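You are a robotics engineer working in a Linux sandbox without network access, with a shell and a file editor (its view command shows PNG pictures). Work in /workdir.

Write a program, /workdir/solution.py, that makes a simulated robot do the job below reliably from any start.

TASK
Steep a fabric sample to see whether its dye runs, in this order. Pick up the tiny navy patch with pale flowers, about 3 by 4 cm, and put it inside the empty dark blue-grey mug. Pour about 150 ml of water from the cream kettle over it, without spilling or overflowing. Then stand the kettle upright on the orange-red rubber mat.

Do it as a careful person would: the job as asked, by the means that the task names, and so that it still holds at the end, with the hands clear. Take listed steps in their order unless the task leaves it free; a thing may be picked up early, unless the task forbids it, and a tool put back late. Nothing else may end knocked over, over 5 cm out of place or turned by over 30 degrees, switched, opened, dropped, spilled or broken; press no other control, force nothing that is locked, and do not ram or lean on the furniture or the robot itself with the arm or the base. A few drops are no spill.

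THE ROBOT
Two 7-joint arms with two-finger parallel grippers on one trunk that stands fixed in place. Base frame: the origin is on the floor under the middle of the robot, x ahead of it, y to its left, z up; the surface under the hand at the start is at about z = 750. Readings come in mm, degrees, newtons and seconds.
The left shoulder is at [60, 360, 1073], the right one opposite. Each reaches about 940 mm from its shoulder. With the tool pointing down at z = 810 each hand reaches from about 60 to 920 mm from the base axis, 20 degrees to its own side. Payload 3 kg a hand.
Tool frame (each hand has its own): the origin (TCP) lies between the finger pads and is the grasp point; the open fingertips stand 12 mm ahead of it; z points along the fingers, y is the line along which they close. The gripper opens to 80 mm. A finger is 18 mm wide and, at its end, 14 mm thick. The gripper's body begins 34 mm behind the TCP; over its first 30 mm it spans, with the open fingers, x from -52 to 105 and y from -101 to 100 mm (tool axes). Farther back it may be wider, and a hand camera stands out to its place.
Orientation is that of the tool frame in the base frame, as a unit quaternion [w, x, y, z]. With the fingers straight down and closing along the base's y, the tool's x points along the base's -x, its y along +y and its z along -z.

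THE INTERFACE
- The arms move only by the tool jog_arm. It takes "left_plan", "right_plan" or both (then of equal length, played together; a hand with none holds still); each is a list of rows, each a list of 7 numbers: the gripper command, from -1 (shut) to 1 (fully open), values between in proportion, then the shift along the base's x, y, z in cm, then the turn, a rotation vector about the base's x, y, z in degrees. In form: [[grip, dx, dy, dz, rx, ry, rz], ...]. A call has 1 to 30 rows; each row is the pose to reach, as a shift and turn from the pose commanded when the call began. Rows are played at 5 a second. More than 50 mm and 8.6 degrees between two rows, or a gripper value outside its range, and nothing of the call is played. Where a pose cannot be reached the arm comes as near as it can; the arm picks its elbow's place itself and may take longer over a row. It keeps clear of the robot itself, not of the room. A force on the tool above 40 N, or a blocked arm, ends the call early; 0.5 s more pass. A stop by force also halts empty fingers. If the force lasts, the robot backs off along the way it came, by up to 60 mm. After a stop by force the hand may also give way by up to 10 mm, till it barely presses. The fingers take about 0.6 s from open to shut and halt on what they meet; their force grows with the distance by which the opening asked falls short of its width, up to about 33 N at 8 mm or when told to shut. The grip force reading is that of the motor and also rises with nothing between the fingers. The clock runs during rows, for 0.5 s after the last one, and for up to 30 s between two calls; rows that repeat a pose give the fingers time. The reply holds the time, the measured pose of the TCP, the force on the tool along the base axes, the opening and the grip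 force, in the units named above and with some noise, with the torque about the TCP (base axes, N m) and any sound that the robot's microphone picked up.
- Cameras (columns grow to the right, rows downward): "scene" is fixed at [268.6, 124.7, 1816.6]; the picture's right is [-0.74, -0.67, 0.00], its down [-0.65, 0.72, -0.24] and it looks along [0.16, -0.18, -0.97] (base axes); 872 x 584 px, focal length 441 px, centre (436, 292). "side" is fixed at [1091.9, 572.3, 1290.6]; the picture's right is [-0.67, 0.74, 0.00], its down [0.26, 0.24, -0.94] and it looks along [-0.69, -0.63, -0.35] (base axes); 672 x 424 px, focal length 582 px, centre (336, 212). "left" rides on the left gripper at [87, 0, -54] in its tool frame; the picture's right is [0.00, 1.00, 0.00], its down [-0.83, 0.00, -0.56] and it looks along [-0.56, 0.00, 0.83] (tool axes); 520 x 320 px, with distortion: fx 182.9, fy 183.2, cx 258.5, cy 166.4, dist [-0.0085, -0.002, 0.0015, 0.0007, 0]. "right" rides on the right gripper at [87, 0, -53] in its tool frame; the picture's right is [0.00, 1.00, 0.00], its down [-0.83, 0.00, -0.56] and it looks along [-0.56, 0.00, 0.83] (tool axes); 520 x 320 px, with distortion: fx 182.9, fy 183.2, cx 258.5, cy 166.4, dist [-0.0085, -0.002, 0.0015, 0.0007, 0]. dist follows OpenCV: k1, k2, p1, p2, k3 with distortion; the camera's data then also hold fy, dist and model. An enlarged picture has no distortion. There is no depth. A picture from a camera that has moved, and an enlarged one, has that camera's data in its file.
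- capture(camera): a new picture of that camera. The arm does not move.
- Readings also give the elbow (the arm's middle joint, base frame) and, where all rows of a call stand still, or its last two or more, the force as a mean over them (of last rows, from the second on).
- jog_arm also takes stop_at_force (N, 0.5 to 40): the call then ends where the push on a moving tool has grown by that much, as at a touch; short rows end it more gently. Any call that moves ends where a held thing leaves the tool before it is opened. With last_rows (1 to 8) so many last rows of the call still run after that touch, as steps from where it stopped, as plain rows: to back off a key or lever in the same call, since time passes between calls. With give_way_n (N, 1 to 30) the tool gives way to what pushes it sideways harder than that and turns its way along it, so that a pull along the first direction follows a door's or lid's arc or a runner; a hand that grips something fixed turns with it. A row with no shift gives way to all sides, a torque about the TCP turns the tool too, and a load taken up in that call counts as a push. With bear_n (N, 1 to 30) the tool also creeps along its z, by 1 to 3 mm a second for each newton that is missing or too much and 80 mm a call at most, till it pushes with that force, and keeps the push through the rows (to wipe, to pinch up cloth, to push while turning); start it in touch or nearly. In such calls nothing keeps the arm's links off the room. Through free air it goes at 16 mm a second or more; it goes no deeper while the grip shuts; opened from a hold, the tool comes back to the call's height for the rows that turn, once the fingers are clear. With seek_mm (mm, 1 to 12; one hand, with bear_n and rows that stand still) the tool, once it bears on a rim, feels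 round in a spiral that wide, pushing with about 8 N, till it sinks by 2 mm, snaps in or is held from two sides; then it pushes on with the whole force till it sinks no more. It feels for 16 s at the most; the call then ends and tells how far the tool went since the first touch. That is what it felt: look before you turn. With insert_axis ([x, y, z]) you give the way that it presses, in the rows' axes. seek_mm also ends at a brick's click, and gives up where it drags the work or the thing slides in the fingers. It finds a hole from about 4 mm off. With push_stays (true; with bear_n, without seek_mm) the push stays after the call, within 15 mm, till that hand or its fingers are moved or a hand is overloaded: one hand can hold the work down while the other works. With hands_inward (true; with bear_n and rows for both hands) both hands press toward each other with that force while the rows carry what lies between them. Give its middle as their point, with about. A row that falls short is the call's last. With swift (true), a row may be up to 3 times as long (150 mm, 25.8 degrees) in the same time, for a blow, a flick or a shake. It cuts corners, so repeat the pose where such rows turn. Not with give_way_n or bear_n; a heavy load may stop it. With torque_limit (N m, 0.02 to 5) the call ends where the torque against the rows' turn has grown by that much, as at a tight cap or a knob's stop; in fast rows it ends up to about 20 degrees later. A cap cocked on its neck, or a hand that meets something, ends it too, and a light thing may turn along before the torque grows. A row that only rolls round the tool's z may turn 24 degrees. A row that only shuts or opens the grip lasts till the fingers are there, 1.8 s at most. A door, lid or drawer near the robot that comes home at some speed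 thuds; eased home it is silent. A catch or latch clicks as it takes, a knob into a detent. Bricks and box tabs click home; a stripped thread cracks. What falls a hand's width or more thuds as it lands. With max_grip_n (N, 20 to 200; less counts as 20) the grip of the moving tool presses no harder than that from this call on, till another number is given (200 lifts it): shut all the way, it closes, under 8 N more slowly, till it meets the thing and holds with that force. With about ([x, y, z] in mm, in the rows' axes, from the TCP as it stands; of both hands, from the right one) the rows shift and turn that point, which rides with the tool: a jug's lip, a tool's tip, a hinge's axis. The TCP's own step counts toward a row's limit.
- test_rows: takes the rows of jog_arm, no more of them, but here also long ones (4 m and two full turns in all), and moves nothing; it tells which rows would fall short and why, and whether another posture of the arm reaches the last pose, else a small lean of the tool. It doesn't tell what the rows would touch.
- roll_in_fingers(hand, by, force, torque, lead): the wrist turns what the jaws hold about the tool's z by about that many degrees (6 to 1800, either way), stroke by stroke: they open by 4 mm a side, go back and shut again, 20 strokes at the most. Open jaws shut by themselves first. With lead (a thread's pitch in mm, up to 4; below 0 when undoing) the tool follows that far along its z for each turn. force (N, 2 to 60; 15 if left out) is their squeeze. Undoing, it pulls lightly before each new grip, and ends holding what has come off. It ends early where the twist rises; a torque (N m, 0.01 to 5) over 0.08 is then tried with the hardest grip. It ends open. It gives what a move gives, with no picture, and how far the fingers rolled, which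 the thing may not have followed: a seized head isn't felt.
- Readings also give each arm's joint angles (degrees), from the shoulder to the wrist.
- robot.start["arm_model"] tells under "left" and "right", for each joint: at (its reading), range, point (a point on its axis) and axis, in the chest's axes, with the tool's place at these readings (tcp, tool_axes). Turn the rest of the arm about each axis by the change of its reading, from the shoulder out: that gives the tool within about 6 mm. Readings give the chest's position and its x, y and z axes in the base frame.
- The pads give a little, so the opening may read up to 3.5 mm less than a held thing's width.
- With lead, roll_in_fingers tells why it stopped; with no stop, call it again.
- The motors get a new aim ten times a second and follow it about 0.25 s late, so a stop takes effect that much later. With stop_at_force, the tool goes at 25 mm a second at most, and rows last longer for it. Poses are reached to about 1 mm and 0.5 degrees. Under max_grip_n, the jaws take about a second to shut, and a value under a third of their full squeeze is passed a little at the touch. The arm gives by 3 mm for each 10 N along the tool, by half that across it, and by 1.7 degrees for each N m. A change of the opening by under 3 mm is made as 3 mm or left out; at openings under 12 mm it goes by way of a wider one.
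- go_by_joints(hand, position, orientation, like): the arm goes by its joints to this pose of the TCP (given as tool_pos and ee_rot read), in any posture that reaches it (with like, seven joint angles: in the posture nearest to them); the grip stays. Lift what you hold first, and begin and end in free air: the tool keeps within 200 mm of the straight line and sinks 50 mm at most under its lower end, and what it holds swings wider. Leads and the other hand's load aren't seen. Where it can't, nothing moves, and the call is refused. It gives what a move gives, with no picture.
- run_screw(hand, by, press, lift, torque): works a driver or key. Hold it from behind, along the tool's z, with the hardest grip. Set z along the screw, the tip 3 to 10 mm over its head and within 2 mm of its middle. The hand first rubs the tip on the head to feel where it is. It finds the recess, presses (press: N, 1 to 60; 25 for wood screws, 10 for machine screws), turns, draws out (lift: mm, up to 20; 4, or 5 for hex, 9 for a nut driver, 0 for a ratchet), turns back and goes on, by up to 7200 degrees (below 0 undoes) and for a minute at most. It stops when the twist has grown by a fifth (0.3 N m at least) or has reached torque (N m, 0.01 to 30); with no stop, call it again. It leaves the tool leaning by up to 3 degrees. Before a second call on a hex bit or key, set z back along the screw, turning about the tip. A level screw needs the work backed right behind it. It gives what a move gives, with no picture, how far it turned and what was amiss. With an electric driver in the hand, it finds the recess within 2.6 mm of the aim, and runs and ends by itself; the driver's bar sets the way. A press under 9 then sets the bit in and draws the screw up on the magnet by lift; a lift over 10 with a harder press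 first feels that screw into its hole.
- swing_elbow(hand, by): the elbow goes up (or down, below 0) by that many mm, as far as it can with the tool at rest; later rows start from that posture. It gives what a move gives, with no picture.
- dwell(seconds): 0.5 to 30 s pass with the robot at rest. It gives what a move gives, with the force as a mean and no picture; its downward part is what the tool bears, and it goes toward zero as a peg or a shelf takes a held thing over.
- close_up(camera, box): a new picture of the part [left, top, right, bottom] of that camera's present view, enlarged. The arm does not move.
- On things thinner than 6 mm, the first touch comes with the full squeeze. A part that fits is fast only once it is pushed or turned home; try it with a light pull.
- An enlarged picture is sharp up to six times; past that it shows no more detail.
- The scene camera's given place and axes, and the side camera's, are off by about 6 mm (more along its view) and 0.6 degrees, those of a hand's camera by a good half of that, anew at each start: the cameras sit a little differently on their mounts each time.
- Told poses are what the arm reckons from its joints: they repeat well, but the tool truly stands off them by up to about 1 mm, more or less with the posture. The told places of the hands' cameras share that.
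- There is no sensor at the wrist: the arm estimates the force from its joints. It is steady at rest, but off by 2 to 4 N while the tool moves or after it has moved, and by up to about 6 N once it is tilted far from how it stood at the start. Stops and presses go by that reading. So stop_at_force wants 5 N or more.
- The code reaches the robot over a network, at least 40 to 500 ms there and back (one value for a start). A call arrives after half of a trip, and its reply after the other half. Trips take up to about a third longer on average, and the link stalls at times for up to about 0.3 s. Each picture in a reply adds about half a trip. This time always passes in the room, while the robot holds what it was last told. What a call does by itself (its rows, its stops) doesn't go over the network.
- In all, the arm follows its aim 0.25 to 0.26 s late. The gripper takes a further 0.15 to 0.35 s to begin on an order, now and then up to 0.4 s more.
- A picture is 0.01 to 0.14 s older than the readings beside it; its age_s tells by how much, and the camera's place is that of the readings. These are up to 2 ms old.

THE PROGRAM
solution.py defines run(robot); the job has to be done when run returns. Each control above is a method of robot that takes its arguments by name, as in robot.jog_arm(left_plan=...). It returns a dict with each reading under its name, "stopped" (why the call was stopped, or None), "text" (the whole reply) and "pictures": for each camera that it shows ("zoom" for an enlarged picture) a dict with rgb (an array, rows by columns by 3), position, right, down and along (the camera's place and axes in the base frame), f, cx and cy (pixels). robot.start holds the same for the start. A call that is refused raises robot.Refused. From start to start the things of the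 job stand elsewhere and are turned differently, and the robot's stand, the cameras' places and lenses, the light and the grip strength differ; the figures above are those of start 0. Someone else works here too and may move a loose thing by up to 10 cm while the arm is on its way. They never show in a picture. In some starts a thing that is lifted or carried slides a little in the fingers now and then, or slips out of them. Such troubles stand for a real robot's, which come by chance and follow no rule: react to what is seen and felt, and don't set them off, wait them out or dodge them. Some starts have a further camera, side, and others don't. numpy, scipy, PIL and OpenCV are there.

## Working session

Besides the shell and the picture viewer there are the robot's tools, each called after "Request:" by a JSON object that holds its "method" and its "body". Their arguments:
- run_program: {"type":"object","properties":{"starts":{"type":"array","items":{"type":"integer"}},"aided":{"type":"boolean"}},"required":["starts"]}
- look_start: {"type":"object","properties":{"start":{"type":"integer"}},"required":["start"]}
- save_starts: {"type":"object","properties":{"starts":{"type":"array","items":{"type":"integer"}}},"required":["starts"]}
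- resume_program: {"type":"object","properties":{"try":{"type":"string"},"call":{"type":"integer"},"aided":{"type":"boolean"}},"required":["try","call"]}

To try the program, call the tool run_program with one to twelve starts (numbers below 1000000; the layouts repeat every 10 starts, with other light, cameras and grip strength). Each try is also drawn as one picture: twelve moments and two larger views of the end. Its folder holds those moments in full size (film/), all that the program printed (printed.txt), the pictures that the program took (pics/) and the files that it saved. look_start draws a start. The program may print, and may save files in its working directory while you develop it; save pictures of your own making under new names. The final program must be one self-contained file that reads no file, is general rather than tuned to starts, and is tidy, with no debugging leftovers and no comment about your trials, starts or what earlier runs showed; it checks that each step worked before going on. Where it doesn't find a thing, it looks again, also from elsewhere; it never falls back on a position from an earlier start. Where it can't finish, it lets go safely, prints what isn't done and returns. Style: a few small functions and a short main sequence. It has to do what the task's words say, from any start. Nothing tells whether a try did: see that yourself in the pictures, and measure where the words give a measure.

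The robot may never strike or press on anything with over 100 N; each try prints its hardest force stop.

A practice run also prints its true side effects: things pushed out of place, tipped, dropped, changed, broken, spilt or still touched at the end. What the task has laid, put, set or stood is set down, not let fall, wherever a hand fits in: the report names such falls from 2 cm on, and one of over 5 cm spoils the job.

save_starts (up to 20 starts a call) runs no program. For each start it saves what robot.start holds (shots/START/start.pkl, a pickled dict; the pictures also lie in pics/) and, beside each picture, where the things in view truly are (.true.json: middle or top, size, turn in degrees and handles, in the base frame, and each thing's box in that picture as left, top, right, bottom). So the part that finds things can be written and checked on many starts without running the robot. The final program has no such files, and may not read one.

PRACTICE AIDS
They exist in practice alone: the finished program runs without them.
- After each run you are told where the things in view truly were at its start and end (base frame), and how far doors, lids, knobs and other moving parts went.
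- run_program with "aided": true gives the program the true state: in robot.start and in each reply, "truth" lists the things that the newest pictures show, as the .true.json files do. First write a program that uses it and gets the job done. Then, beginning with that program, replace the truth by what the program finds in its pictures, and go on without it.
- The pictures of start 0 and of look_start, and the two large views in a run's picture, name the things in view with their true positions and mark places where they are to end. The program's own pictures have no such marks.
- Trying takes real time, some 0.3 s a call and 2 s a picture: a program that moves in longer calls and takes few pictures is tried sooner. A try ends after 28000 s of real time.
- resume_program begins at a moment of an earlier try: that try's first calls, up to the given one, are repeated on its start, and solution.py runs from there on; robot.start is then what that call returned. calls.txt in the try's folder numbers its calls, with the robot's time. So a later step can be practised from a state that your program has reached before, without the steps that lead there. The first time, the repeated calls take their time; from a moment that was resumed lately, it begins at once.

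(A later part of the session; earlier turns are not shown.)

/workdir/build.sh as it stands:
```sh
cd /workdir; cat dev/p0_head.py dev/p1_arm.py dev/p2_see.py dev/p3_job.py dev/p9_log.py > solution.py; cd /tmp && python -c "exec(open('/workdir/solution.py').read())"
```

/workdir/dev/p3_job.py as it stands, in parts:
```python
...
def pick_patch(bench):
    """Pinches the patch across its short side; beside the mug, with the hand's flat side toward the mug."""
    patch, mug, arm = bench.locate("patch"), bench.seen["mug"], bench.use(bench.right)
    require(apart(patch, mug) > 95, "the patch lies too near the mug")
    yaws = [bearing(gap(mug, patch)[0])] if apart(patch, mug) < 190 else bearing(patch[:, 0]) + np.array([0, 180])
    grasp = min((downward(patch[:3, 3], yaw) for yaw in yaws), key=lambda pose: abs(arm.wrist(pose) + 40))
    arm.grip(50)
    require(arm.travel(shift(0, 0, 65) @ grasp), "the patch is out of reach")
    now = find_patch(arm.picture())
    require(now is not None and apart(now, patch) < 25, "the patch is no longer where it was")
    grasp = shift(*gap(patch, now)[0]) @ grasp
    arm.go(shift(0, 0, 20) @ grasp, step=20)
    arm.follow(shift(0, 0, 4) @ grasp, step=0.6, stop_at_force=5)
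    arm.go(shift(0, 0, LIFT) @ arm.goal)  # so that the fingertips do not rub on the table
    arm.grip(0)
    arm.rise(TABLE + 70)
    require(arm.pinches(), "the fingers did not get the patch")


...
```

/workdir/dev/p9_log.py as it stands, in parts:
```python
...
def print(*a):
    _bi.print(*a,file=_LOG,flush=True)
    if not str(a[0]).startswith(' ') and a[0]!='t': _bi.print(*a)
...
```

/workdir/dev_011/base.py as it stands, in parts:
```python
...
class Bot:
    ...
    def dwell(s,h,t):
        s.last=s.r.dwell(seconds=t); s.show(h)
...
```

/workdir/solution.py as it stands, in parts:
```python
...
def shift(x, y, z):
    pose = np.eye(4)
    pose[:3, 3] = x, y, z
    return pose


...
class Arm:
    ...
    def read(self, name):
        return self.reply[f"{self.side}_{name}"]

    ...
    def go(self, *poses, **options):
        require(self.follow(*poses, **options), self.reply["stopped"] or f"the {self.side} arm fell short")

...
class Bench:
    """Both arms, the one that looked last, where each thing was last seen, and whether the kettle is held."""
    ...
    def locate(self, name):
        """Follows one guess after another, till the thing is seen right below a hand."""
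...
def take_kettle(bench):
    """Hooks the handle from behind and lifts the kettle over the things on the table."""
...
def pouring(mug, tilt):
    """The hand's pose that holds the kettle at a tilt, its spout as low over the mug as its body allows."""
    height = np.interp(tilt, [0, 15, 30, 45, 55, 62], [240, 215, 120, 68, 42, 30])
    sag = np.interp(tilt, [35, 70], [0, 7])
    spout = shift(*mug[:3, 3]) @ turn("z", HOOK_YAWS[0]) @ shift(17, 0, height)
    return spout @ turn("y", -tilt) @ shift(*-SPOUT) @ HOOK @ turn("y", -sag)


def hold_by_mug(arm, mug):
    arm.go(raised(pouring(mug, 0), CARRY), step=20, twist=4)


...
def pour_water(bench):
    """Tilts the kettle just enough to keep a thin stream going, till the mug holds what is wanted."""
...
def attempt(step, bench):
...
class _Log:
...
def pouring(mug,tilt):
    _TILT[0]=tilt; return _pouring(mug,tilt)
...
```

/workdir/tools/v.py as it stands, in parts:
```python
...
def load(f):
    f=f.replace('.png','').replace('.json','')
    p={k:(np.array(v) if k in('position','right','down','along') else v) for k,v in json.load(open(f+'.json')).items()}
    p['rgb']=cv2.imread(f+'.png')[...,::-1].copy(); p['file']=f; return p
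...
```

Request:
{"method": "run_program", "body": {"starts": [20,21,22,23,25,26], "aided": true}}

```text
start 20: the program ran to its end; ended at 95 s after 55 calls; force stops 0; side effects: none; picture: runs/015_start20/film.png
truly, at the start (base frame, mm): navy floral patch middle [519.0, -230.0, 753.0], its own corners [[530.0, -249.0, 752.0], [510.0, -248.0, 751.0], [507.0, -234.0, 754.0], [527.0, -248.0, 753.0]], 63% lying open; grey mug middle [787.0, -143.0, 801.0], turned -80.0 degrees; kettle middle [390.0, 260.0, 848.0], turned 120.0 degrees; iron rest top [370.0, -60.0, 756.0], turned -90.0 degrees; kettle lid middle [404.0, 236.0, 949.0], turned to -0.0 degrees (shut 0.0, open 82.0); glue brush middle [764.0, 141.0, 828.0], turned -148.0 degrees; black pen middle [756.0, 134.0, 821.0], turned -146.0 degrees; thick grey marker middle [772.0, 149.0, 818.0], turned -146.0 degrees; white fabric pen middle [783.0, 163.0, 818.0], turned -146.0 degrees; glue brush middle [794.0, 119.0, 828.0], turned -146.0 degrees; black pen middle [767.0, 115.0, 814.0], turned -146.0 degrees; pen cup middle [783.0, 136.0, 820.0], turned -160.0 degrees; grey marker middle [789.0, 141.0, 819.0], turned -146.0 degrees; white fineliner middle [794.0, 159.0, 813.0], turned -147.0 degrees; grey brush pen middle [789.0, 110.0, 816.0], turned -146.0 degrees; green felt pen middle [806.0, 122.0, 817.0], turned -146.0 degrees
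truly, at the end (base frame, mm): navy floral patch middle [507.0, -258.0, 757.0], its own corners [[497.0, -275.0, 752.0], [491.0, -268.0, 754.0], [499.0, -256.0, 754.0], [497.0, -273.0, 762.0]], 42% lying open; grey mug middle [787.0, -143.0, 801.0], turned -80.0 degrees; kettle middle [390.0, 260.0, 848.0], turned 120.0 degrees; iron rest top [370.0, -60.0, 756.0], turned -90.0 degrees; blue mountain fabric middle [697.0, -227.0, 755.0], its own corners [[766.0, -301.0, 751.0], [661.0, -330.0, 751.0], [630.0, -154.0, 760.0], [768.0, -294.0, 760.0]], 28% lying open; orange floral fabric middle [644.0, -35.0, 765.0], its own corners [[707.0, -101.0, 761.0], [629.0, -113.0, 763.0], [605.0, -27.0, 764.0], [706.0, -100.0, 763.0]], 58% lying open; silicone iron rest middle [370.0, -60.0, 753.0], turned -90.0 degrees; red floral fabric middle [682.0, -40.0, 761.0], its own corners [[743.0, -111.0, 763.0], [648.0, -130.0, 759.0], [617.0, 35.0, 766.0], [743.0, -106.0, 765.0]], 56% lying open; sheet of paper middle [644.0, -20.0, 750.0], its own corners [[779.0, 90.0, 750.0], [490.0, 61.0, 750.0], [509.0, -130.0, 750.0], [797.0, -101.0, 750.0]], 100% lying open; crimson fabric middle [684.0, -36.0, 755.0], its own corners [[612.0, 51.0, 751.0], [637.0, -126.0, 751.0], [640.0, -133.0, 758.0], [616.0, 44.0, 759.0]], 30% lying open; kettle lid middle [404.0, 236.0, 949.0], turned to -0.0 degrees (shut 0.0, open 82.0)
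truly, parts that move: kettle lid turns from 0 (shut) to 82 (open) degrees: -0 at the start, -0 to -0 on the way, -0 at the end
lift 0.5 True 3.0 41.3
lift 0.5 True 3.0 40.9
lift 0.5 True 2.8 41.4

start 21: the program ran to its end; ended at 91 s after 55 calls; force stops 0; side effects: none; picture: runs/015_start21/film.png
truly, at the start (base frame, mm): navy floral patch middle [519.0, -280.0, 753.0], its own corners [[530.0, -299.0, 752.0], [510.0, -298.0, 751.0], [507.0, -284.0, 754.0], [527.0, -298.0, 753.0]], 63% lying open; grey mug middle [787.0, -193.0, 801.0], turned -80.0 degrees; kettle middle [420.0, 191.0, 848.0], turned -105.0 degrees; iron rest top [370.0, -110.0, 756.0], turned -90.0 degrees; kettle lid middle [428.0, 218.0, 949.0], turned to -0.0 degrees (shut 0.0, open 82.0); kettle switch middle [320.0, 194.0, 772.0], turned to -0.0 degrees (shut 0.0, open 14.0); silicone iron rest middle [370.0, -110.0, 753.0], turned -90.0 degrees; blue mountain fabric middle [697.0, -277.0, 755.0], its own corners [[766.0, -351.0, 751.0], [661.0, -380.0, 751.0], [630.0, -204.0, 760.0], [768.0, -344.0, 760.0]], 28% lying open; orange floral fabric middle [644.0, -85.0, 765.0], its own corners [[707.0, -151.0, 761.0], [629.0, -163.0, 763.0], [605.0, -77.0, 764.0], [706.0, -150.0, 763.0]], 58% lying open; sheet of paper middle [644.0, -70.0, 750.0], its own corners [[778.0, 40.0, 750.0], [490.0, 11.0, 750.0], [509.0, -180.0, 750.0], [797.0, -151.0, 750.0]], 100% lying open; black pen middle [756.0, 84.0, 821.0], turned -146.0 degrees
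truly, at the end (base frame, mm): navy floral patch middle [527.0, -268.0, 760.0], its own corners [[545.0, -276.0, 754.0], [538.0, -282.0, 753.0], [527.0, -275.0, 758.0], [537.0, -282.0, 770.0]], 39% lying open; grey mug middle [787.0, -193.0, 801.0], turned -80.0 degrees; kettle middle [420.0, 191.0, 848.0], turned -105.0 degrees; iron rest top [370.0, -110.0, 756.0], turned -90.0 degrees; blue mountain fabric middle [697.0, -277.0, 755.0], its own corners [[766.0, -351.0, 751.0], [661.0, -380.0, 751.0], [630.0, -204.0, 760.0], [768.0, -344.0, 760.0]], 28% lying open; orange floral fabric middle [644.0, -85.0, 765.0], its own corners [[707.0, -151.0, 761.0], [629.0, -163.0, 763.0], [605.0, -77.0, 764.0], [706.0, -150.0, 763.0]], 58% lying open; silicone iron rest middle [370.0, -110.0, 753.0], turned -90.0 degrees; red floral fabric middle [682.0, -90.0, 761.0], its own corners [[743.0, -161.0, 763.0], [648.0, -180.0, 759.0], [617.0, -15.0, 766.0], [743.0, -156.0, 765.0]], 56% lying open; sheet of paper middle [644.0, -70.0, 750.0], its own corners [[778.0, 40.0, 750.0], [490.0, 11.0, 750.0], [509.0, -180.0, 750.0], [797.0, -151.0, 750.0]], 100% lying open; crimson fabric middle [684.0, -86.0, 755.0], its own corners [[612.0, 1.0, 751.0], [637.0, -176.0, 751.0], [640.0, -183.0, 758.0], [616.0, -6.0, 759.0]], 30% lying open; kettle lid middle [428.0, 218.0, 949.0], turned to -0.0 degrees (shut 0.0, open 82.0)
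truly, parts that move: kettle lid turns from 0 (shut) to 82 (open) degrees: -0 at the start, -0 to -0 on the way, -0 at the end; kettle switch turns from 0 (shut) to 14 (open) degrees: -0 at the start, -0 to -0 on the way, -0 at the end
lift 1.0 True 3.1 26.3
lift 1.0 True 3.5 26.4
lift 1.0 True 3.1 26.3

start 22: the program ran to its end; ended at 89 s after 55 calls; force stops 0; side effects: none; picture: runs/015_start22/film.png
truly, at the start (base frame, mm): navy floral patch middle [519.0, -280.0, 753.0], its own corners [[530.0, -299.0, 752.0], [510.0, -298.0, 751.0], [507.0, -284.0, 754.0], [527.0, -298.0, 753.0]], 63% lying open; grey mug middle [787.0, -193.0, 801.0], turned -80.0 degrees; kettle middle [416.0, 235.0, 848.0], turned 64.0 degrees; iron rest top [370.0, -110.0, 756.0], turned -90.0 degrees; kettle lid middle [403.0, 210.0, 949.0], turned to -0.0 degrees (shut 0.0, open 82.0); glue brush middle [764.0, 91.0, 828.0], turned -148.0 degrees; black pen middle [756.0, 84.0, 821.0], turned -146.0 degrees; silicone iron rest middle [370.0, -110.0, 753.0], turned -90.0 degrees; kettle switch middle [513.0, 215.0, 772.0], turned to -0.0 degrees (shut 0.0, open 14.0); blue mountain fabric middle [697.0, -277.0, 755.0], its own corners [[766.0, -351.0, 751.0], [661.0, -380.0, 751.0], [630.0, -204.0, 760.0], [768.0, -344.0, 760.0]], 28% lying open; thick grey marker middle [772.0, 99.0, 818.0], turned -146.0 degrees; black pen middle [767.0, 65.0, 814.0], turned -146.0 degrees; white fabric pen middle [783.0, 113.0, 818.0], turned -146.0 degrees; glue brush middle [794.0, 69.0, 828.0], turned -146.0 degrees; pen cup middle [783.0, 86.0, 820.0], turned -160.0 degrees; orange floral fabric middle [644.0, -85.0, 765.0], its own corners [[707.0, -151.0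, 761.0], [629.0, -163.0, 763.0], [605.0, -77.0, 764.0], [706.0, -150.0, 763.0]], 58% lying open
truly, at the end (base frame, mm): navy floral patch middle [562.0, -273.0, 757.0], its own corners [[548.0, -287.0, 751.0], [554.0, -290.0, 760.0], [560.0, -278.0, 765.0], [561.0, -292.0, 751.0]], 40% lying open; grey mug middle [787.0, -193.0, 801.0], turned -80.0 degrees; kettle middle [416.0, 235.0, 848.0], turned 64.0 degrees; iron rest top [370.0, -110.0, 756.0], turned -90.0 degrees; blue mountain fabric middle [697.0, -277.0, 755.0], its own corners [[766.0, -351.0, 751.0], [661.0, -380.0, 751.0], [630.0, -204.0, 760.0], [768.0, -344.0, 760.0]], 28% lying open; orange floral fabric middle [644.0, -85.0, 765.0], its own corners [[707.0, -151.0, 761.0], [629.0, -163.0, 763.0], [605.0, -77.0, 764.0], [706.0, -150.0, 763.0]], 58% lying open; red floral fabric middle [682.0, -90.0, 761.0], its own corners [[743.0, -161.0, 763.0], [648.0, -180.0, 759.0], [617.0, -15.0, 766.0], [743.0, -156.0, 765.0]], 56% lying open; crimson fabric middle [684.0, -86.0, 755.0], its own corners [[612.0, 1.0, 751.0], [637.0, -176.0, 751.0], [640.0, -183.0, 758.0], [616.0, -6.0, 759.0]], 30% lying open; sheet of paper middle [644.0, -70.0, 750.0], its own corners [[778.0, 40.0, 750.0], [490.0, 11.0, 750.0], [509.0, -180.0, 750.0], [797.0, -151.0, 750.0]], 100% lying open; silicone iron rest middle [370.0, -110.0, 753.0], turned -90.0 degrees; kettle lid middle [403.0, 210.0, 949.0], turned to -0.0 degrees (shut 0.0, open 82.0)
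truly, parts that move: kettle lid turns from 0 (shut) to 82 (open) degrees: -0 at the start, -0 to -0 on the way, -0 at the end; kettle switch turns from 0 (shut) to 14 (open) degrees: -0 at the start, -0 to -0 on the way, -0 at the end
lift 1.5 True 3.1 22.4
lift 1.5 True 3.5 22.2
lift 1.5 True 3.1 21.9

start 23: the program ran to its end; ended at 98 s after 55 calls; force stops 0; side effects: none; picture: runs/015_start23/film.png
truly, at the start (base frame, mm): navy floral patch middle [520.0, -230.0, 753.0], its own corners [[530.0, -249.0, 752.0], [510.0, -248.0, 751.0], [507.0, -233.0, 754.0], [527.0, -248.0, 753.0]], 63% lying open; grey mug middle [787.0, -143.0, 801.0], turned -80.0 degrees; kettle middle [376.0, 339.0, 848.0], turned 180.0 degrees; iron rest top [370.0, -60.0, 756.0], turned -90.0 degrees; kettle lid middle [404.0, 338.0, 949.0], turned to -0.0 degrees (shut 0.0, open 82.0); glue brush middle [764.0, 142.0, 828.0], turned -148.0 degrees; black pen middle [756.0, 134.0, 821.0], turned -146.0 degrees; black pen middle [767.0, 115.0, 814.0], turned -146.0 degrees; thick grey marker middle [772.0, 149.0, 818.0], turned -146.0 degrees; pen cup middle [783.0, 136.0, 820.0], turned -160.0 degrees; glue brush middle [794.0, 119.0, 828.0], turned -146.0 degrees; white fabric pen middle [783.0, 164.0, 818.0], turned -146.0 degrees; grey marker middle [788.0, 141.0, 819.0], turned -146.0 degrees; grey brush pen middle [789.0, 110.0, 816.0], turned -146.0 degrees; orange floral fabric middle [644.0, -35.0, 765.0], its own corners [[707.0, -100.0, 761.0], [629.0, -113.0, 763.0], [605.0, -27.0, 764.0], [706.0, -100.0, 763.0]], 58% lying open; white fineliner middle [794.0, 159.0, 813.0], turned -147.0 degrees
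truly, at the end (base frame, mm): navy floral patch middle [566.0, -229.0, 759.0], its own corners [[541.0, -231.0, 765.0], [554.0, -247.0, 766.0], [563.0, -229.0, 756.0], [561.0, -243.0, 751.0]], 65% lying open; grey mug middle [787.0, -143.0, 801.0], turned -80.0 degrees; kettle middle [376.0, 339.0, 848.0], turned 180.0 degrees; iron rest top [370.0, -60.0, 756.0], turned -90.0 degrees; blue mountain fabric middle [697.0, -227.0, 755.0], its own corners [[766.0, -301.0, 751.0], [661.0, -329.0, 751.0], [630.0, -154.0, 760.0], [768.0, -294.0, 760.0]], 28% lying open; kettle lid middle [404.0, 338.0, 949.0], turned to -0.0 degrees (shut 0.0, open 82.0); orange floral fabric middle [644.0, -35.0, 765.0], its own corners [[707.0, -100.0, 761.0], [629.0, -113.0, 763.0], [605.0, -27.0, 764.0], [706.0, -100.0, 763.0]], 58% lying open; red floral fabric middle [682.0, -40.0, 761.0], its own corners [[743.0, -110.0, 763.0], [648.0, -129.0, 759.0], [617.0, 35.0, 766.0], [743.0, -106.0, 765.0]], 56% lying open; crimson fabric middle [684.0, -36.0, 755.0], its own corners [[612.0, 51.0, 751.0], [637.0, -126.0, 751.0], [641.0, -133.0, 758.0], [616.0, 45.0, 759.0]], 30% lying open; sheet of paper middle [644.0, -20.0, 750.0], its own corners [[778.0, 90.0, 750.0], [490.0, 62.0, 750.0], [509.0, -130.0, 750.0], [797.0, -101.0, 750.0]], 100% lying open; silicone iron rest middle [370.0, -60.0, 753.0], turned -90.0 degrees
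truly, parts that move: kettle lid turns from 0 (shut) to 82 (open) degrees: -0 at the start, -0 to -0 on the way, -0 at the end
lift 2.0 True 2.2 41.8
lift 2.0 True 2.6 42.1
lift 2.0 True 2.6 42.2

start 25: the program ran to its end; ended at 90 s after 55 calls; force stops 0; side effects: none; picture: runs/015_start25/film.png
truly, at the start (base frame, mm): navy floral patch middle [519.0, -230.0, 753.0], its own corners [[530.0, -249.0, 752.0], [510.0, -248.0, 751.0], [507.0, -234.0, 754.0], [527.0, -248.0, 753.0]], 63% lying open; grey mug middle [787.0, -143.0, 801.0], turned -80.0 degrees; kettle middle [373.0, 355.0, 848.0], turned -178.0 degrees; iron rest top [370.0, -60.0, 756.0], turned -90.0 degrees; kettle lid middle [401.0, 355.0, 949.0], turned to -0.0 degrees (shut 0.0, open 82.0); blue mountain fabric middle [697.0, -227.0, 755.0], its own corners [[766.0, -301.0, 751.0], [661.0, -330.0, 751.0], [630.0, -154.0, 760.0], [768.0, -294.0, 760.0]], 28% lying open; orange floral fabric middle [644.0, -35.0, 765.0], its own corners [[707.0, -101.0, 761.0], [629.0, -113.0, 763.0], [605.0, -27.0, 764.0], [706.0, -100.0, 763.0]], 58% lying open; glue brush middle [764.0, 141.0, 828.0], turned -148.0 degrees; black pen middle [756.0, 134.0, 821.0], turned -146.0 degrees; red floral fabric middle [682.0, -40.0, 761.0], its own corners [[743.0, -111.0, 763.0], [648.0, -130.0, 759.0], [617.0, 35.0, 766.0], [743.0, -106.0, 765.0]], 56% lying open; thick grey marker middle [772.0, 149.0, 818.0], turned -146.0 degrees; white fabric pen middle [783.0, 163.0, 818.0], turned -146.0 degrees; glue brush middle [794.0, 119.0, 828.0], turned -146.0 degrees; pen cup middle [783.0, 136.0, 820.0], turned -160.0 degrees; crimson fabric middle [684.0, -36.0, 755.0], its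 own corners [[612.0, 51.0, 751.0], [637.0, -126.0, 751.0], [640.0, -133.0, 758.0], [616.0, 44.0, 759.0]], 30% lying open; grey marker middle [789.0, 141.0, 819.0], turned -146.0 degrees
truly, at the end (base frame, mm): navy floral patch middle [548.0, -233.0, 759.0], its own corners [[562.0, -245.0, 752.0], [555.0, -249.0, 753.0], [546.0, -239.0, 758.0], [556.0, -248.0, 769.0]], 33% lying open; grey mug middle [787.0, -143.0, 801.0], turned -80.0 degrees; kettle middle [373.0, 355.0, 848.0], turned -178.0 degrees; iron rest top [370.0, -60.0, 756.0], turned -90.0 degrees; kettle lid middle [401.0, 355.0, 949.0], turned to -0.0 degrees (shut 0.0, open 82.0); blue mountain fabric middle [697.0, -227.0, 755.0], its own corners [[766.0, -301.0, 751.0], [661.0, -330.0, 751.0], [630.0, -154.0, 760.0], [768.0, -294.0, 760.0]], 28% lying open; orange floral fabric middle [644.0, -35.0, 765.0], its own corners [[707.0, -101.0, 761.0], [629.0, -113.0, 763.0], [605.0, -27.0, 764.0], [706.0, -100.0, 763.0]], 58% lying open; red floral fabric middle [682.0, -40.0, 761.0], its own corners [[743.0, -111.0, 763.0], [648.0, -130.0, 759.0], [617.0, 35.0, 766.0], [743.0, -106.0, 765.0]], 56% lying open; sheet of paper middle [644.0, -20.0, 750.0], its own corners [[779.0, 90.0, 750.0], [490.0, 61.0, 750.0], [509.0, -130.0, 750.0], [797.0, -101.0, 750.0]], 100% lying open; crimson fabric middle [684.0, -36.0, 755.0], its own corners [[612.0, 51.0, 751.0], [637.0, -126.0, 751.0], [640.0, -133.0, 758.0], [616.0, 44.0, 759.0]], 30% lying open; silicone iron rest middle [370.0, -60.0, 753.0], turned -90.0 degrees; kettle switch middle [345.0, 450.0, 772.0], turned to -0.0 degrees (shut 0.0, open 14.0)
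truly, parts that move: kettle lid turns from 0 (shut) to 82 (open) degrees: -0 at the start, -0 to -0 on the way, -0 at the end; kettle switch turns from 0 (shut) to 14 (open) degrees: -0 at the start, -0 to -0 on the way, -0 at the end
lift 1.0 True 3.0 36.0
lift 1.0 True 3.6 35.9
lift 1.0 True 2.9 35.5

start 26: the program ran to its end; ended at 94 s after 56 calls; force stops 0; side effects: none; picture: runs/015_start26/film.png
truly, at the start (base frame, mm): navy floral patch middle [520.0, -180.0, 753.0], its own corners [[530.0, -199.0, 752.0], [510.0, -198.0, 751.0], [507.0, -183.0, 754.0], [527.0, -198.0, 753.0]], 63% lying open; grey mug middle [787.0, -93.0, 801.0], turned -80.0 degrees; kettle middle [432.0, 338.0, 848.0], turned -101.0 degrees; iron rest top [370.0, -10.0, 756.0], turned -90.0 degrees; kettle lid middle [438.0, 366.0, 949.0], turned to -0.0 degrees (shut 0.0, open 82.0); glue brush middle [764.0, 192.0, 828.0], turned -148.0 degrees; black pen middle [756.0, 184.0, 821.0], turned -146.0 degrees; kettle switch middle [333.0, 333.0, 772.0], turned to -0.0 degrees (shut 0.0, open 14.0); thick grey marker middle [772.0, 199.0, 818.0], turned -146.0 degrees; white fabric pen middle [783.0, 214.0, 818.0], turned -146.0 degrees; black pen middle [767.0, 165.0, 814.0], turned -146.0 degrees; pen cup middle [783.0, 186.0, 820.0], turned -160.0 degrees; grey marker middle [788.0, 191.0, 819.0], turned -146.0 degrees; glue brush middle [794.0, 169.0, 828.0], turned -146.0 degrees; white fineliner middle [794.0, 209.0, 813.0], turned -147.0 degrees; grey brush pen middle [789.0, 160.0, 816.0], turned -146.0 degrees
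truly, at the end (base frame, mm): navy floral patch middle [588.0, -162.0, 758.0], its own corners [[579.0, -181.0, 757.0], [583.0, -180.0, 762.0], [590.0, -168.0, 763.0], [590.0, -178.0, 752.0]], 45% lying open; grey mug middle [787.0, -93.0, 801.0], turned -80.0 degrees; kettle middle [432.0, 338.0, 848.0], turned -101.0 degrees; iron rest top [370.0, -10.0, 756.0], turned -90.0 degrees; kettle lid middle [438.0, 366.0, 949.0], turned to -0.0 degrees (shut 0.0, open 82.0); blue mountain fabric middle [697.0, -177.0, 755.0], its own corners [[766.0, -251.0, 751.0], [661.0, -279.0, 751.0], [630.0, -104.0, 760.0], [768.0, -244.0, 760.0]], 28% lying open; orange floral fabric middle [644.0, 15.0, 765.0], its own corners [[707.0, -50.0, 761.0], [629.0, -63.0, 763.0], [605.0, 23.0, 764.0], [706.0, -50.0, 763.0]], 58% lying open; red floral fabric middle [682.0, 10.0, 761.0], its own corners [[743.0, -60.0, 763.0], [648.0, -79.0, 759.0], [617.0, 85.0, 766.0], [743.0, -56.0, 765.0]], 56% lying open; silicone iron rest middle [370.0, -10.0, 753.0], turned -90.0 degrees; sheet of paper middle [644.0, 30.0, 750.0], its own corners [[778.0, 140.0, 750.0], [490.0, 112.0, 750.0], [509.0, -80.0, 750.0], [797.0, -51.0, 750.0]], 100% lying open; crimson fabric middle [684.0, 14.0, 755.0], its own corners [[612.0, 101.0, 751.0], [637.0, -76.0, 751.0], [641.0, -83.0, 758.0], [616.0, 95.0, 759.0]], 30% lying open
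truly, parts that move: kettle lid turns from 0 (shut) to 82 (open) degrees: -0 at the start, -0 to -0 on the way, -0 at the end; kettle switch turns from 0 (shut) to 14 (open) degrees: -0 at the start, -0 to -0 on the way, -0 at the end
lift 1.5 True 3.1 31.4
lift 1.5 True 2.8 30.9
lift 1.5 True 3.4 31.7
```

```bash
cd /workdir; sed -i 's/arm.go(shift(0, 0, LIFT) @ arm.goal)/arm.go(shift(0, 0, 1) @ arm.goal)/' dev/p3_job.py; python - <<'EOF'
import json
T=json.load(open('/workdir/runs/014_start27/pics.json'))
for t in T[-8:]:
    print(t['who'][-40:],[{k:v for k,v in x.items() if k not in('corners','box')} for x in t['truth'] if x['name']=='grey mug'])
EOF
ls runs/014_start27 runs/014_start27/film; grep '^t ' runs/014_start2[0567]/log.txt | awk '{print $1,$3,$5}' | sed 's#runs/014_start##; s#/log.txt:t##' | awk '{a[$1]=a[$1]" "$2":"$3} END{for(k in a) print k,a[k]}'
```

```text
pour_water [{'name': 'grey mug', 'centre': [776.0, 2.0, 801.0], 'size': [114.0, 80.0, 101.0], 'yaw': -80.0, 'tilt': 0, 'foot_top_z': [750.0, 851.0]}]
pour_water [{'name': 'grey mug', 'centre': [776.0, 2.0, 801.0], 'size': [114.0, 80.0, 101.0], 'yaw': -80.0, 'tilt': 0, 'foot_top_z': [750.0, 851.0]}]
pour_water [{'name': 'grey mug', 'centre': [776.0, 2.0, 801.0], 'size': [114.0, 80.0, 101.0], 'yaw': -80.0, 'tilt': 0, 'foot_top_z': [750.0, 851.0]}]
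pour_water [{'name': 'grey mug', 'centre': [776.0, 2.0, 801.0], 'size': [114.0, 80.0, 101.0], 'yaw': -80.0, 'tilt': 0, 'foot_top_z': [750.0, 851.0]}]
stand_kettle_on_mat>locate>look [{'name': 'grey mug', 'centre': [776.0, 2.0, 801.0], 'size': [114.0, 80.0, 101.0], 'yaw': -80.0, 'tilt': 0, 'foot_top_z': [750.0, 851.0]}]
stand_kettle_on_mat [{'name': 'grey mug', 'centre': [776.0, 2.0, 801.0], 'size': [114.0, 80.0, 101.0], 'yaw': -80.0, 'tilt': 0, 'foot_top_z': [750.0, 851.0]}]
stand_kettle_on_mat>kettle_stands [{'name': 'grey mug', 'centre': [776.0, 2.0, 801.0], 'size': [114.0, 80.0, 101.0], 'yaw': -80.0, 'tilt': 0, 'foot_top_z': [750.0, 852.0]}]
stand_kettle_on_mat [{'name': 'grey mug', 'centre': [776.0, 2.0, 801.0], 'size': [114.0, 80.0, 101.0], 'yaw': -80.0, 'tilt': 0, 'foot_top_z': [750.0, 852.0]}]
runs/014_start27:
calls.txt
film
film.png
log.txt
pics
pics.json
printed.txt
solution.py

runs/014_start27/film:
00_0s.png
01_18s.png
02_36s.png
03_51s.png
04_68s.png
05_84s.png
06_107s.png
07_126s.png
08_151s.png
09_181s.png
10_215s.png
11_247s.png
20  44.0:0 46.0:0 48.0:0 50.0:0 52.0:0 54.0:0 56.0:0 58.0:0 60.0:0 62.0:0 64.0:0 66.0:0 68.0:0 70.0:0 72.0:0 74.0:0 76.0:36 76.0:35 76.0:44 77.0:70 77.0:74 77.0:79 78.0:90 78.0:97 78.0:100 79.0:111 79.0:118 79.0:121 79.0:121 79.7:135 79.7:141 69.7:141 79.7:154 69.7:149
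25  44.0:0 46.0:0 48.0:0 50.0:0 52.0:0 54.0:0 56.0:0 58.0:0 60.0:0 62.0:0 64.0:0 66.0:0 68.0:0 70.0:0 72.0:0 74.0:0 76.0:0 78.0:27 78.0:34 78.0:37 78.0:38 79.0:48 79.0:54 79.0:48 80.0:64 80.0:69 80.0:80 80.0:76 80.0:83 81.0:91 81.0:94 81.0:101 82.0:107 82.0:112 82.0:114 82.9:123 82.9:126 82.9:129 83.4:135 83.8:135 84.2:140 84.6:147 74.6:140 84.6:149 74.6:147
26  44.0:0 46.0:0 48.0:0 50.0:0 52.0:0 54.0:0 56.0:0 58.0:0 60.0:0 62.0:0 64.0:0 66.0:0 68.0:0 70.0:0 72.0:0 74.0:12 74.0:18 74.0:15 75.0:29 75.0:29 75.0:34 76.0:49 76.0:52 76.0:56 77.0:86 77.0:91 77.0:93 78.0:105 78.0:111 78.0:117 78.0:118 78.8:129 78.8:130 78.8:130 79.3:141 79.3:144 69.3:143
27  44.0:0 46.0:0 48.0:0 50.0:0 52.0:0 54.0:0 56.0:0 58.0:0 60.0:0 62.0:0 64.0:0 66.0:0 68.0:0 70.0:0 72.0:0 74.0:0 76.0:13 76.0:20 76.0:33 76.0:31 76.0:29 77.0:46 77.0:48 77.0:52 78.0:66 78.0:75 78.0:72 79.0:91 79.0:100 79.0:95 80.0:112 80.0:121 80.0:123 80.0:124 80.6:151 70.6:151
```

```bash
cd /workdir; sh build.sh; cat >> solution.py <<'EOF'
def weigh(b,aim,tag):
    arm=b.right; home=pouring(aim,20); arm.go(home,step=15,twist=3); out=[]
    for k in range(8):
        arm.go(shift(0,0,25)@home,home,step=10); b.robot.dwell(seconds=1)
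        out.append(b.robot.dwell(seconds=4)['right_wrist_force'][2])
    print('weigh',tag,out,round(np.mean(out),3))
def run(robot):
    b=Bench(_Log(robot)); mug=b.locate('mug'); take_kettle(b); hold_by_mug(b.right,mug)
    weigh(b,mug,'before'); b.right.go(pouring(mug,0),step=15,twist=3)
    b.locate=lambda n: mug
    pour_water(b); print('settled',*_LAST); weigh(b,mug,'after')
EOF
python -c "exec(open('solution.py').read())"
```

```text
(no output)
```

Request:
{"method": "run_program", "body": {"starts": [21,26], "aided": true}}

```text
start 21: the program ran to its end; ended at 258 s after 156 calls; force stops 0; side effects: kettle is still touched; picture: runs/016_start21/film.png
truly, at the start (base frame, mm): navy floral patch middle [519.0, -280.0, 753.0], its own corners [[530.0, -299.0, 752.0], [510.0, -298.0, 751.0], [507.0, -284.0, 754.0], [527.0, -298.0, 753.0]], 63% lying open; grey mug middle [787.0, -193.0, 801.0], turned -80.0 degrees; kettle middle [420.0, 191.0, 848.0], turned -105.0 degrees; iron rest top [370.0, -110.0, 756.0], turned -90.0 degrees; kettle lid middle [428.0, 218.0, 949.0], turned to -0.0 degrees (shut 0.0, open 82.0); kettle switch middle [320.0, 194.0, 772.0], turned to -0.0 degrees (shut 0.0, open 14.0); silicone iron rest middle [370.0, -110.0, 753.0], turned -90.0 degrees; blue mountain fabric middle [697.0, -277.0, 755.0], its own corners [[766.0, -351.0, 751.0], [661.0, -380.0, 751.0], [630.0, -204.0, 760.0], [768.0, -344.0, 760.0]], 28% lying open; orange floral fabric middle [644.0, -85.0, 765.0], its own corners [[707.0, -151.0, 761.0], [629.0, -163.0, 763.0], [605.0, -77.0, 764.0], [706.0, -150.0, 763.0]], 58% lying open; sheet of paper middle [644.0, -70.0, 750.0], its own corners [[778.0, 40.0, 750.0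], [490.0, 11.0, 750.0], [509.0, -180.0, 750.0], [797.0, -151.0, 750.0]], 100% lying open; black pen middle [756.0, 84.0, 821.0], turned -146.0 degrees
truly, at the end (base frame, mm): navy floral patch middle [519.0, -280.0, 753.0], its own corners [[530.0, -299.0, 752.0], [510.0, -298.0, 751.0], [507.0, -284.0, 754.0], [527.0, -298.0, 753.0]], 63% lying open; grey mug middle [787.0, -193.0, 801.0], turned -80.0 degrees; kettle middle [743.0, -328.0, 980.0], turned -105.0 degrees; iron rest top [370.0, -110.0, 756.0], turned -90.0 degrees; kettle lid middle [759.0, -269.0, 1065.0], turned to -0.0 degrees (shut 0.0, open 82.0); kettle switch middle [638.0, -350.0, 916.0], turned to -0.0 degrees (shut 0.0, open 14.0); glue brush middle [794.0, 69.0, 828.0], turned -146.0 degrees; black pen middle [767.0, 65.0, 814.0], turned -146.0 degrees; grey brush pen middle [789.0, 60.0, 816.0], turned -146.0 degrees; black pen middle [756.0, 84.0, 821.0], turned -146.0 degrees; glue brush middle [764.0, 91.0, 828.0], turned -148.0 degrees; red floral fabric middle [682.0, -90.0, 761.0], its own corners [[743.0, -161.0, 763.0], [648.0, -180.0, 759.0], [617.0, -15.0, 766.0], [743.0, -156.0, 765.0]], 56% lying open; orange floral fabric middle [644.0, -85.0, 765.0], its own corners [[707.0, -151.0, 761.0], [629.0, -163.0, 763.0], [605.0, -77.0, 764.0], [706.0, -150.0, 763.0]], 58% lying open; pen cup middle [783.0, 86.0, 820.0], turned -160.0 degrees; crimson fabric middle [684.0, -86.0, 755.0], its own corners [[612.0, 1.0, 751.0], [637.0, -176.0, 751.0], [640.0, -183.0, 758.0], [616.0, -6.0, 759.0]], 30% lying open; green felt pen middle [806.0, 72.0, 817.0], turned -146.0 degrees
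truly, parts that move: kettle lid turns from 0 (shut) to 82 (open) degrees: -0 at the start, -0 to -0 on the way, -0 at the end; kettle switch turns from 0 (shut) to 14 (open) degrees: -0 at the start, -0 to -0 on the way, -0 at the end
weigh before [-13.0, -13.3, -13.6, -12.3, -13.3, -15.0, -13.2, -13.6] -13.412
settled 152 74
weigh after [-12.6, -11.7, -12.1, -11.9, -12.4, -12.8, -11.0, -12.2] -12.088

start 26: the program ran to its end; ended at 238 s after 141 calls; force stops 0; side effects: kettle is still touched; picture: runs/016_start26/film.png
truly, at the start (base frame, mm): navy floral patch middle [520.0, -180.0, 753.0], its own corners [[530.0, -199.0, 752.0], [510.0, -198.0, 751.0], [507.0, -183.0, 754.0], [527.0, -198.0, 753.0]], 63% lying open; grey mug middle [787.0, -93.0, 801.0], turned -80.0 degrees; kettle middle [432.0, 338.0, 848.0], turned -101.0 degrees; iron rest top [370.0, -10.0, 756.0], turned -90.0 degrees; kettle lid middle [438.0, 366.0, 949.0], turned to -0.0 degrees (shut 0.0, open 82.0); glue brush middle [764.0, 192.0, 828.0], turned -148.0 degrees; black pen middle [756.0, 184.0, 821.0], turned -146.0 degrees; kettle switch middle [333.0, 333.0, 772.0], turned to -0.0 degrees (shut 0.0, open 14.0); thick grey marker middle [772.0, 199.0, 818.0], turned -146.0 degrees; white fabric pen middle [783.0, 214.0, 818.0], turned -146.0 degrees; black pen middle [767.0, 165.0, 814.0], turned -146.0 degrees; pen cup middle [783.0, 186.0, 820.0], turned -160.0 degrees; grey marker middle [788.0, 191.0, 819.0], turned -146.0 degrees; glue brush middle [794.0, 169.0, 828.0], turned -146.0 degrees; white fineliner middle [794.0, 209.0, 813.0], turned -147.0 degrees; grey brush pen middle [789.0, 160.0, 816.0], turned -146.0 degrees
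truly, at the end (base frame, mm): navy floral patch middle [520.0, -180.0, 753.0], its own corners [[530.0, -199.0, 752.0], [510.0, -198.0, 751.0], [507.0, -183.0, 754.0], [527.0, -198.0, 753.0]], 63% lying open; grey mug middle [787.0, -93.0, 801.0], turned -80.0 degrees; kettle middle [747.0, -230.0, 981.0], turned -106.0 degrees; iron rest top [370.0, -10.0, 756.0], turned -90.0 degrees; kettle lid middle [764.0, -171.0, 1066.0], turned to -0.0 degrees (shut 0.0, open 82.0); kettle switch middle [642.0, -251.0, 918.0], turned to -0.0 degrees (shut 0.0, open 14.0); glue brush middle [794.0, 169.0, 828.0], turned -146.0 degrees; black pen middle [767.0, 165.0, 814.0], turned -146.0 degrees; grey brush pen middle [789.0, 160.0, 816.0], turned -146.0 degrees; black pen middle [756.0, 184.0, 821.0], turned -146.0 degrees; glue brush middle [764.0, 192.0, 828.0], turned -148.0 degrees; red floral fabric middle [682.0, 10.0, 761.0], its own corners [[743.0, -60.0, 763.0], [648.0, -79.0, 759.0], [617.0, 85.0, 766.0], [743.0, -56.0, 765.0]], 56% lying open; orange floral fabric middle [644.0, 15.0, 765.0], its own corners [[707.0, -50.0, 761.0], [629.0, -63.0, 763.0], [605.0, 23.0, 764.0], [706.0, -50.0, 763.0]], 58% lying open; pen cup middle [783.0, 186.0, 820.0], turned -160.0 degrees; green felt pen middle [806.0, 172.0, 817.0], turned -146.0 degrees; crimson fabric middle [684.0, 14.0, 755.0], its own corners [[612.0, 101.0, 751.0], [637.0, -76.0, 751.0], [641.0, -83.0, 758.0], [616.0, 95.0, 759.0]], 30% lying open
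truly, parts that move: kettle lid turns from 0 (shut) to 82 (open) degrees: -0 at the start, -0 to -0 on the way, -0 at the end; kettle switch turns from 0 (shut) to 14 (open) degrees: -0 at the start, -0 to -0 on the way, -0 at the end
weigh before [-12.7, -13.2, -12.8, -12.0, -12.3, -13.4, -12.2, -11.8] -12.55
settled 152 70
weigh after [-11.5, -11.0, -11.8, -10.7, -11.0, -11.6, -10.7, -11.4] -11.212
```

```bash
cd /workdir; sh build.sh; cat >> solution.py <<'EOF'
def weigh(b,aim,tag):
    arm=b.right; home=pouring(aim,20); arm.go(home,step=15,twist=3); out=[]
    for k in range(150):
        arm.go(shift(0,0,20)@home,home,home,home,home,step=10)
        out.append(arm.read('wrist_force')[2])
    print('weigh',tag,round(np.mean(out),3),round(np.std(out),2),np.round(np.mean(np.reshape(out,(5,-1)),1),2))
def run(robot):
    b=Bench(_Log(robot)); mug=b.locate('mug'); take_kettle(b); hold_by_mug(b.right,mug)
    weigh(b,mug,'before'); b.right.go(pouring(mug,0),step=15,twist=3)
    b.locate=lambda n: mug
    pour_water(b); print('settled',*_LAST); weigh(b,mug,'after')
EOF
python -c "exec(open('solution.py').read())"
```

```text
(no output)
```

Request:
{"method": "run_program", "body": {"starts": [21,26], "aided": true}}

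```text
start 21: the program ran to its end; ended at 703 s after 396 calls; force stops 0; side effects: kettle is still touched; picture: runs/017_start21/film.png
truly, at the start (base frame, mm): navy floral patch middle [519.0, -280.0, 753.0], its own corners [[530.0, -299.0, 752.0], [510.0, -298.0, 751.0], [507.0, -284.0, 754.0], [527.0, -298.0, 753.0]], 63% lying open; grey mug middle [787.0, -193.0, 801.0], turned -80.0 degrees; kettle middle [420.0, 191.0, 848.0], turned -105.0 degrees; iron rest top [370.0, -110.0, 756.0], turned -90.0 degrees; kettle lid middle [428.0, 218.0, 949.0], turned to -0.0 degrees (shut 0.0, open 82.0); kettle switch middle [320.0, 194.0, 772.0], turned to -0.0 degrees (shut 0.0, open 14.0); silicone iron rest middle [370.0, -110.0, 753.0], turned -90.0 degrees; blue mountain fabric middle [697.0, -277.0, 755.0], its own corners [[766.0, -351.0, 751.0], [661.0, -380.0, 751.0], [630.0, -204.0, 760.0], [768.0, -344.0, 760.0]], 28% lying open; orange floral fabric middle [644.0, -85.0, 765.0], its own corners [[707.0, -151.0, 761.0], [629.0, -163.0, 763.0], [605.0, -77.0, 764.0], [706.0, -150.0, 763.0]], 58% lying open; sheet of paper middle [644.0, -70.0, 750.0], its own corners [[778.0, 40.0, 750.0], [490.0, 11.0, 750.0], [509.0, -180.0, 750.0], [797.0, -151.0, 750.0]], 100% lying open; black pen middle [756.0, 84.0, 821.0], turned -146.0 degrees
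truly, at the end (base frame, mm): navy floral patch middle [519.0, -280.0, 753.0], its own corners [[530.0, -299.0, 752.0], [510.0, -298.0, 751.0], [507.0, -284.0, 754.0], [527.0, -298.0, 753.0]], 63% lying open; grey mug middle [787.0, -193.0, 801.0], turned -80.0 degrees; kettle middle [743.0, -329.0, 980.0], turned -105.0 degrees; iron rest top [370.0, -110.0, 756.0], turned -90.0 degrees; kettle lid middle [759.0, -269.0, 1064.0], turned to -0.0 degrees (shut 0.0, open 82.0); kettle switch middle [638.0, -351.0, 916.0], turned to -0.0 degrees (shut 0.0, open 14.0); glue brush middle [794.0, 69.0, 828.0], turned -146.0 degrees; black pen middle [767.0, 65.0, 814.0], turned -146.0 degrees; grey brush pen middle [789.0, 60.0, 816.0], turned -146.0 degrees; black pen middle [756.0, 84.0, 821.0], turned -146.0 degrees; glue brush middle [764.0, 91.0, 828.0], turned -148.0 degrees; red floral fabric middle [682.0, -90.0, 761.0], its own corners [[743.0, -161.0, 763.0], [648.0, -180.0, 759.0], [617.0, -15.0, 766.0], [743.0, -156.0, 765.0]], 56% lying open; orange floral fabric middle [644.0, -85.0, 765.0], its own corners [[707.0, -151.0, 761.0], [629.0, -163.0, 763.0], [605.0, -77.0, 764.0], [706.0, -150.0, 763.0]], 58% lying open; pen cup middle [783.0, 86.0, 820.0], turned -160.0 degrees; crimson fabric middle [684.0, -86.0, 755.0], its own corners [[612.0, 1.0, 751.0], [637.0, -176.0, 751.0], [640.0, -183.0, 758.0], [616.0, -6.0, 759.0]], 30% lying open; green felt pen middle [806.0, 72.0, 817.0], turned -146.0 degrees
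truly, parts that move: kettle lid turns from 0 (shut) to 82 (open) degrees: -0 at the start, -0 to -0 on the way, -0 at the end; kettle switch turns from 0 (shut) to 14 (open) degrees: -0 at the start, -0 to -0 on the way, -0 at the end
weigh before -13.157 0.56 [-13.25 -13.18 -12.9  -13.23 -13.23]
settled 144 74
weigh after -11.371 0.62 [-11.53 -11.38 -11.23 -11.45 -11.26]

start 26: the program ran to its end; ended at 716 s after 390 calls; force stops 0; side effects: kettle is still touched; picture: runs/017_start26/film.png
truly, at the start (base frame, mm): navy floral patch middle [520.0, -180.0, 753.0], its own corners [[530.0, -199.0, 752.0], [510.0, -198.0, 751.0], [507.0, -183.0, 754.0], [527.0, -198.0, 753.0]], 63% lying open; grey mug middle [787.0, -93.0, 801.0], turned -80.0 degrees; kettle middle [432.0, 338.0, 848.0], turned -101.0 degrees; iron rest top [370.0, -10.0, 756.0], turned -90.0 degrees; kettle lid middle [438.0, 366.0, 949.0], turned to -0.0 degrees (shut 0.0, open 82.0); glue brush middle [764.0, 192.0, 828.0], turned -148.0 degrees; black pen middle [756.0, 184.0, 821.0], turned -146.0 degrees; kettle switch middle [333.0, 333.0, 772.0], turned to -0.0 degrees (shut 0.0, open 14.0); thick grey marker middle [772.0, 199.0, 818.0], turned -146.0 degrees; white fabric pen middle [783.0, 214.0, 818.0], turned -146.0 degrees; black pen middle [767.0, 165.0, 814.0], turned -146.0 degrees; pen cup middle [783.0, 186.0, 820.0], turned -160.0 degrees; grey marker middle [788.0, 191.0, 819.0], turned -146.0 degrees; glue brush middle [794.0, 169.0, 828.0], turned -146.0 degrees; white fineliner middle [794.0, 209.0, 813.0], turned -147.0 degrees; grey brush pen middle [789.0, 160.0, 816.0], turned -146.0 degrees
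truly, at the end (base frame, mm): navy floral patch middle [520.0, -180.0, 753.0], its own corners [[530.0, -199.0, 752.0], [510.0, -198.0, 751.0], [507.0, -183.0, 754.0], [527.0, -198.0, 753.0]], 63% lying open; grey mug middle [787.0, -93.0, 801.0], turned -80.0 degrees; kettle middle [747.0, -230.0, 980.0], turned -106.0 degrees; iron rest top [370.0, -10.0, 756.0], turned -90.0 degrees; kettle lid middle [763.0, -170.0, 1065.0], turned to -0.0 degrees (shut 0.0, open 82.0); kettle switch middle [641.0, -252.0, 917.0], turned to -0.0 degrees (shut 0.0, open 14.0); glue brush middle [794.0, 169.0, 828.0], turned -146.0 degrees; black pen middle [767.0, 165.0, 814.0], turned -146.0 degrees; grey brush pen middle [789.0, 160.0, 816.0], turned -146.0 degrees; black pen middle [756.0, 184.0, 821.0], turned -146.0 degrees; glue brush middle [764.0, 192.0, 828.0], turned -148.0 degrees; red floral fabric middle [682.0, 10.0, 761.0], its own corners [[743.0, -60.0, 763.0], [648.0, -79.0, 759.0], [617.0, 85.0, 766.0], [743.0, -56.0, 765.0]], 56% lying open; orange floral fabric middle [644.0, 15.0, 765.0], its own corners [[707.0, -50.0, 761.0], [629.0, -63.0, 763.0], [605.0, 23.0, 764.0], [706.0, -50.0, 763.0]], 58% lying open; pen cup middle [783.0, 186.0, 820.0], turned -160.0 degrees; green felt pen middle [806.0, 172.0, 817.0], turned -146.0 degrees; crimson fabric middle [684.0, 14.0, 755.0], its own corners [[612.0, 101.0, 751.0], [637.0, -76.0, 751.0], [641.0, -83.0, 758.0], [616.0, 95.0, 759.0]], 30% lying open
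truly, parts that move: kettle lid turns from 0 (shut) to 82 (open) degrees: -0 at the start, -0 to -0 on the way, -0 at the end; kettle switch turns from 0 (shut) to 14 (open) degrees: -0 at the start, -0 to -0 on the way, -0 at the end
weigh before -13.089 0.65 [-13.11 -13.22 -12.94 -13.14 -13.04]
settled 152 70
weigh after -11.439 0.65 [-11.37 -11.55 -11.51 -11.51 -11.26]
```

```bash
cd /workdir; sh build.sh; cat >> solution.py <<'EOF'
def weigh(b,aim,tag):
    arm=b.right; home=pouring(aim,0); arm.go(home,step=15,twist=3); out=[]
    for k in range(160):
        arm.go(shift(0,0,20)@home,home,home,home,home,step=10)
        out.append([*arm.read('wrist_force'),*arm.read('ft_torque')])
    out=np.array(out); np.save(f'w{tag}.npy',out)
    print('weigh',tag,np.round(out.mean(0),3).tolist(),np.round(out.std(0),2).tolist())
def run(robot):
    global WANTED_ML
    b=Bench(_Log(robot)); mug=b.locate('mug'); take_kettle(b); hold_by_mug(b.right,mug)
    b.locate=lambda n: mug
    weigh(b,mug,'a0'); b.right.go(*[pouring(mug,s) for s in np.linspace(0,60,9)],step=15,twist=3); b.right.go(*[pouring(mug,s) for s in np.linspace(60,0,9)],step=15,twist=3)
    weigh(b,mug,'b0')
    for WANTED_ML in (45,95,150,205):
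        attempt(pour_water,b); print('settled',*_LAST); weigh(b,mug,WANTED_ML)
EOF
python -c "exec(open('solution.py').read())"
```

```text
(no output)
```

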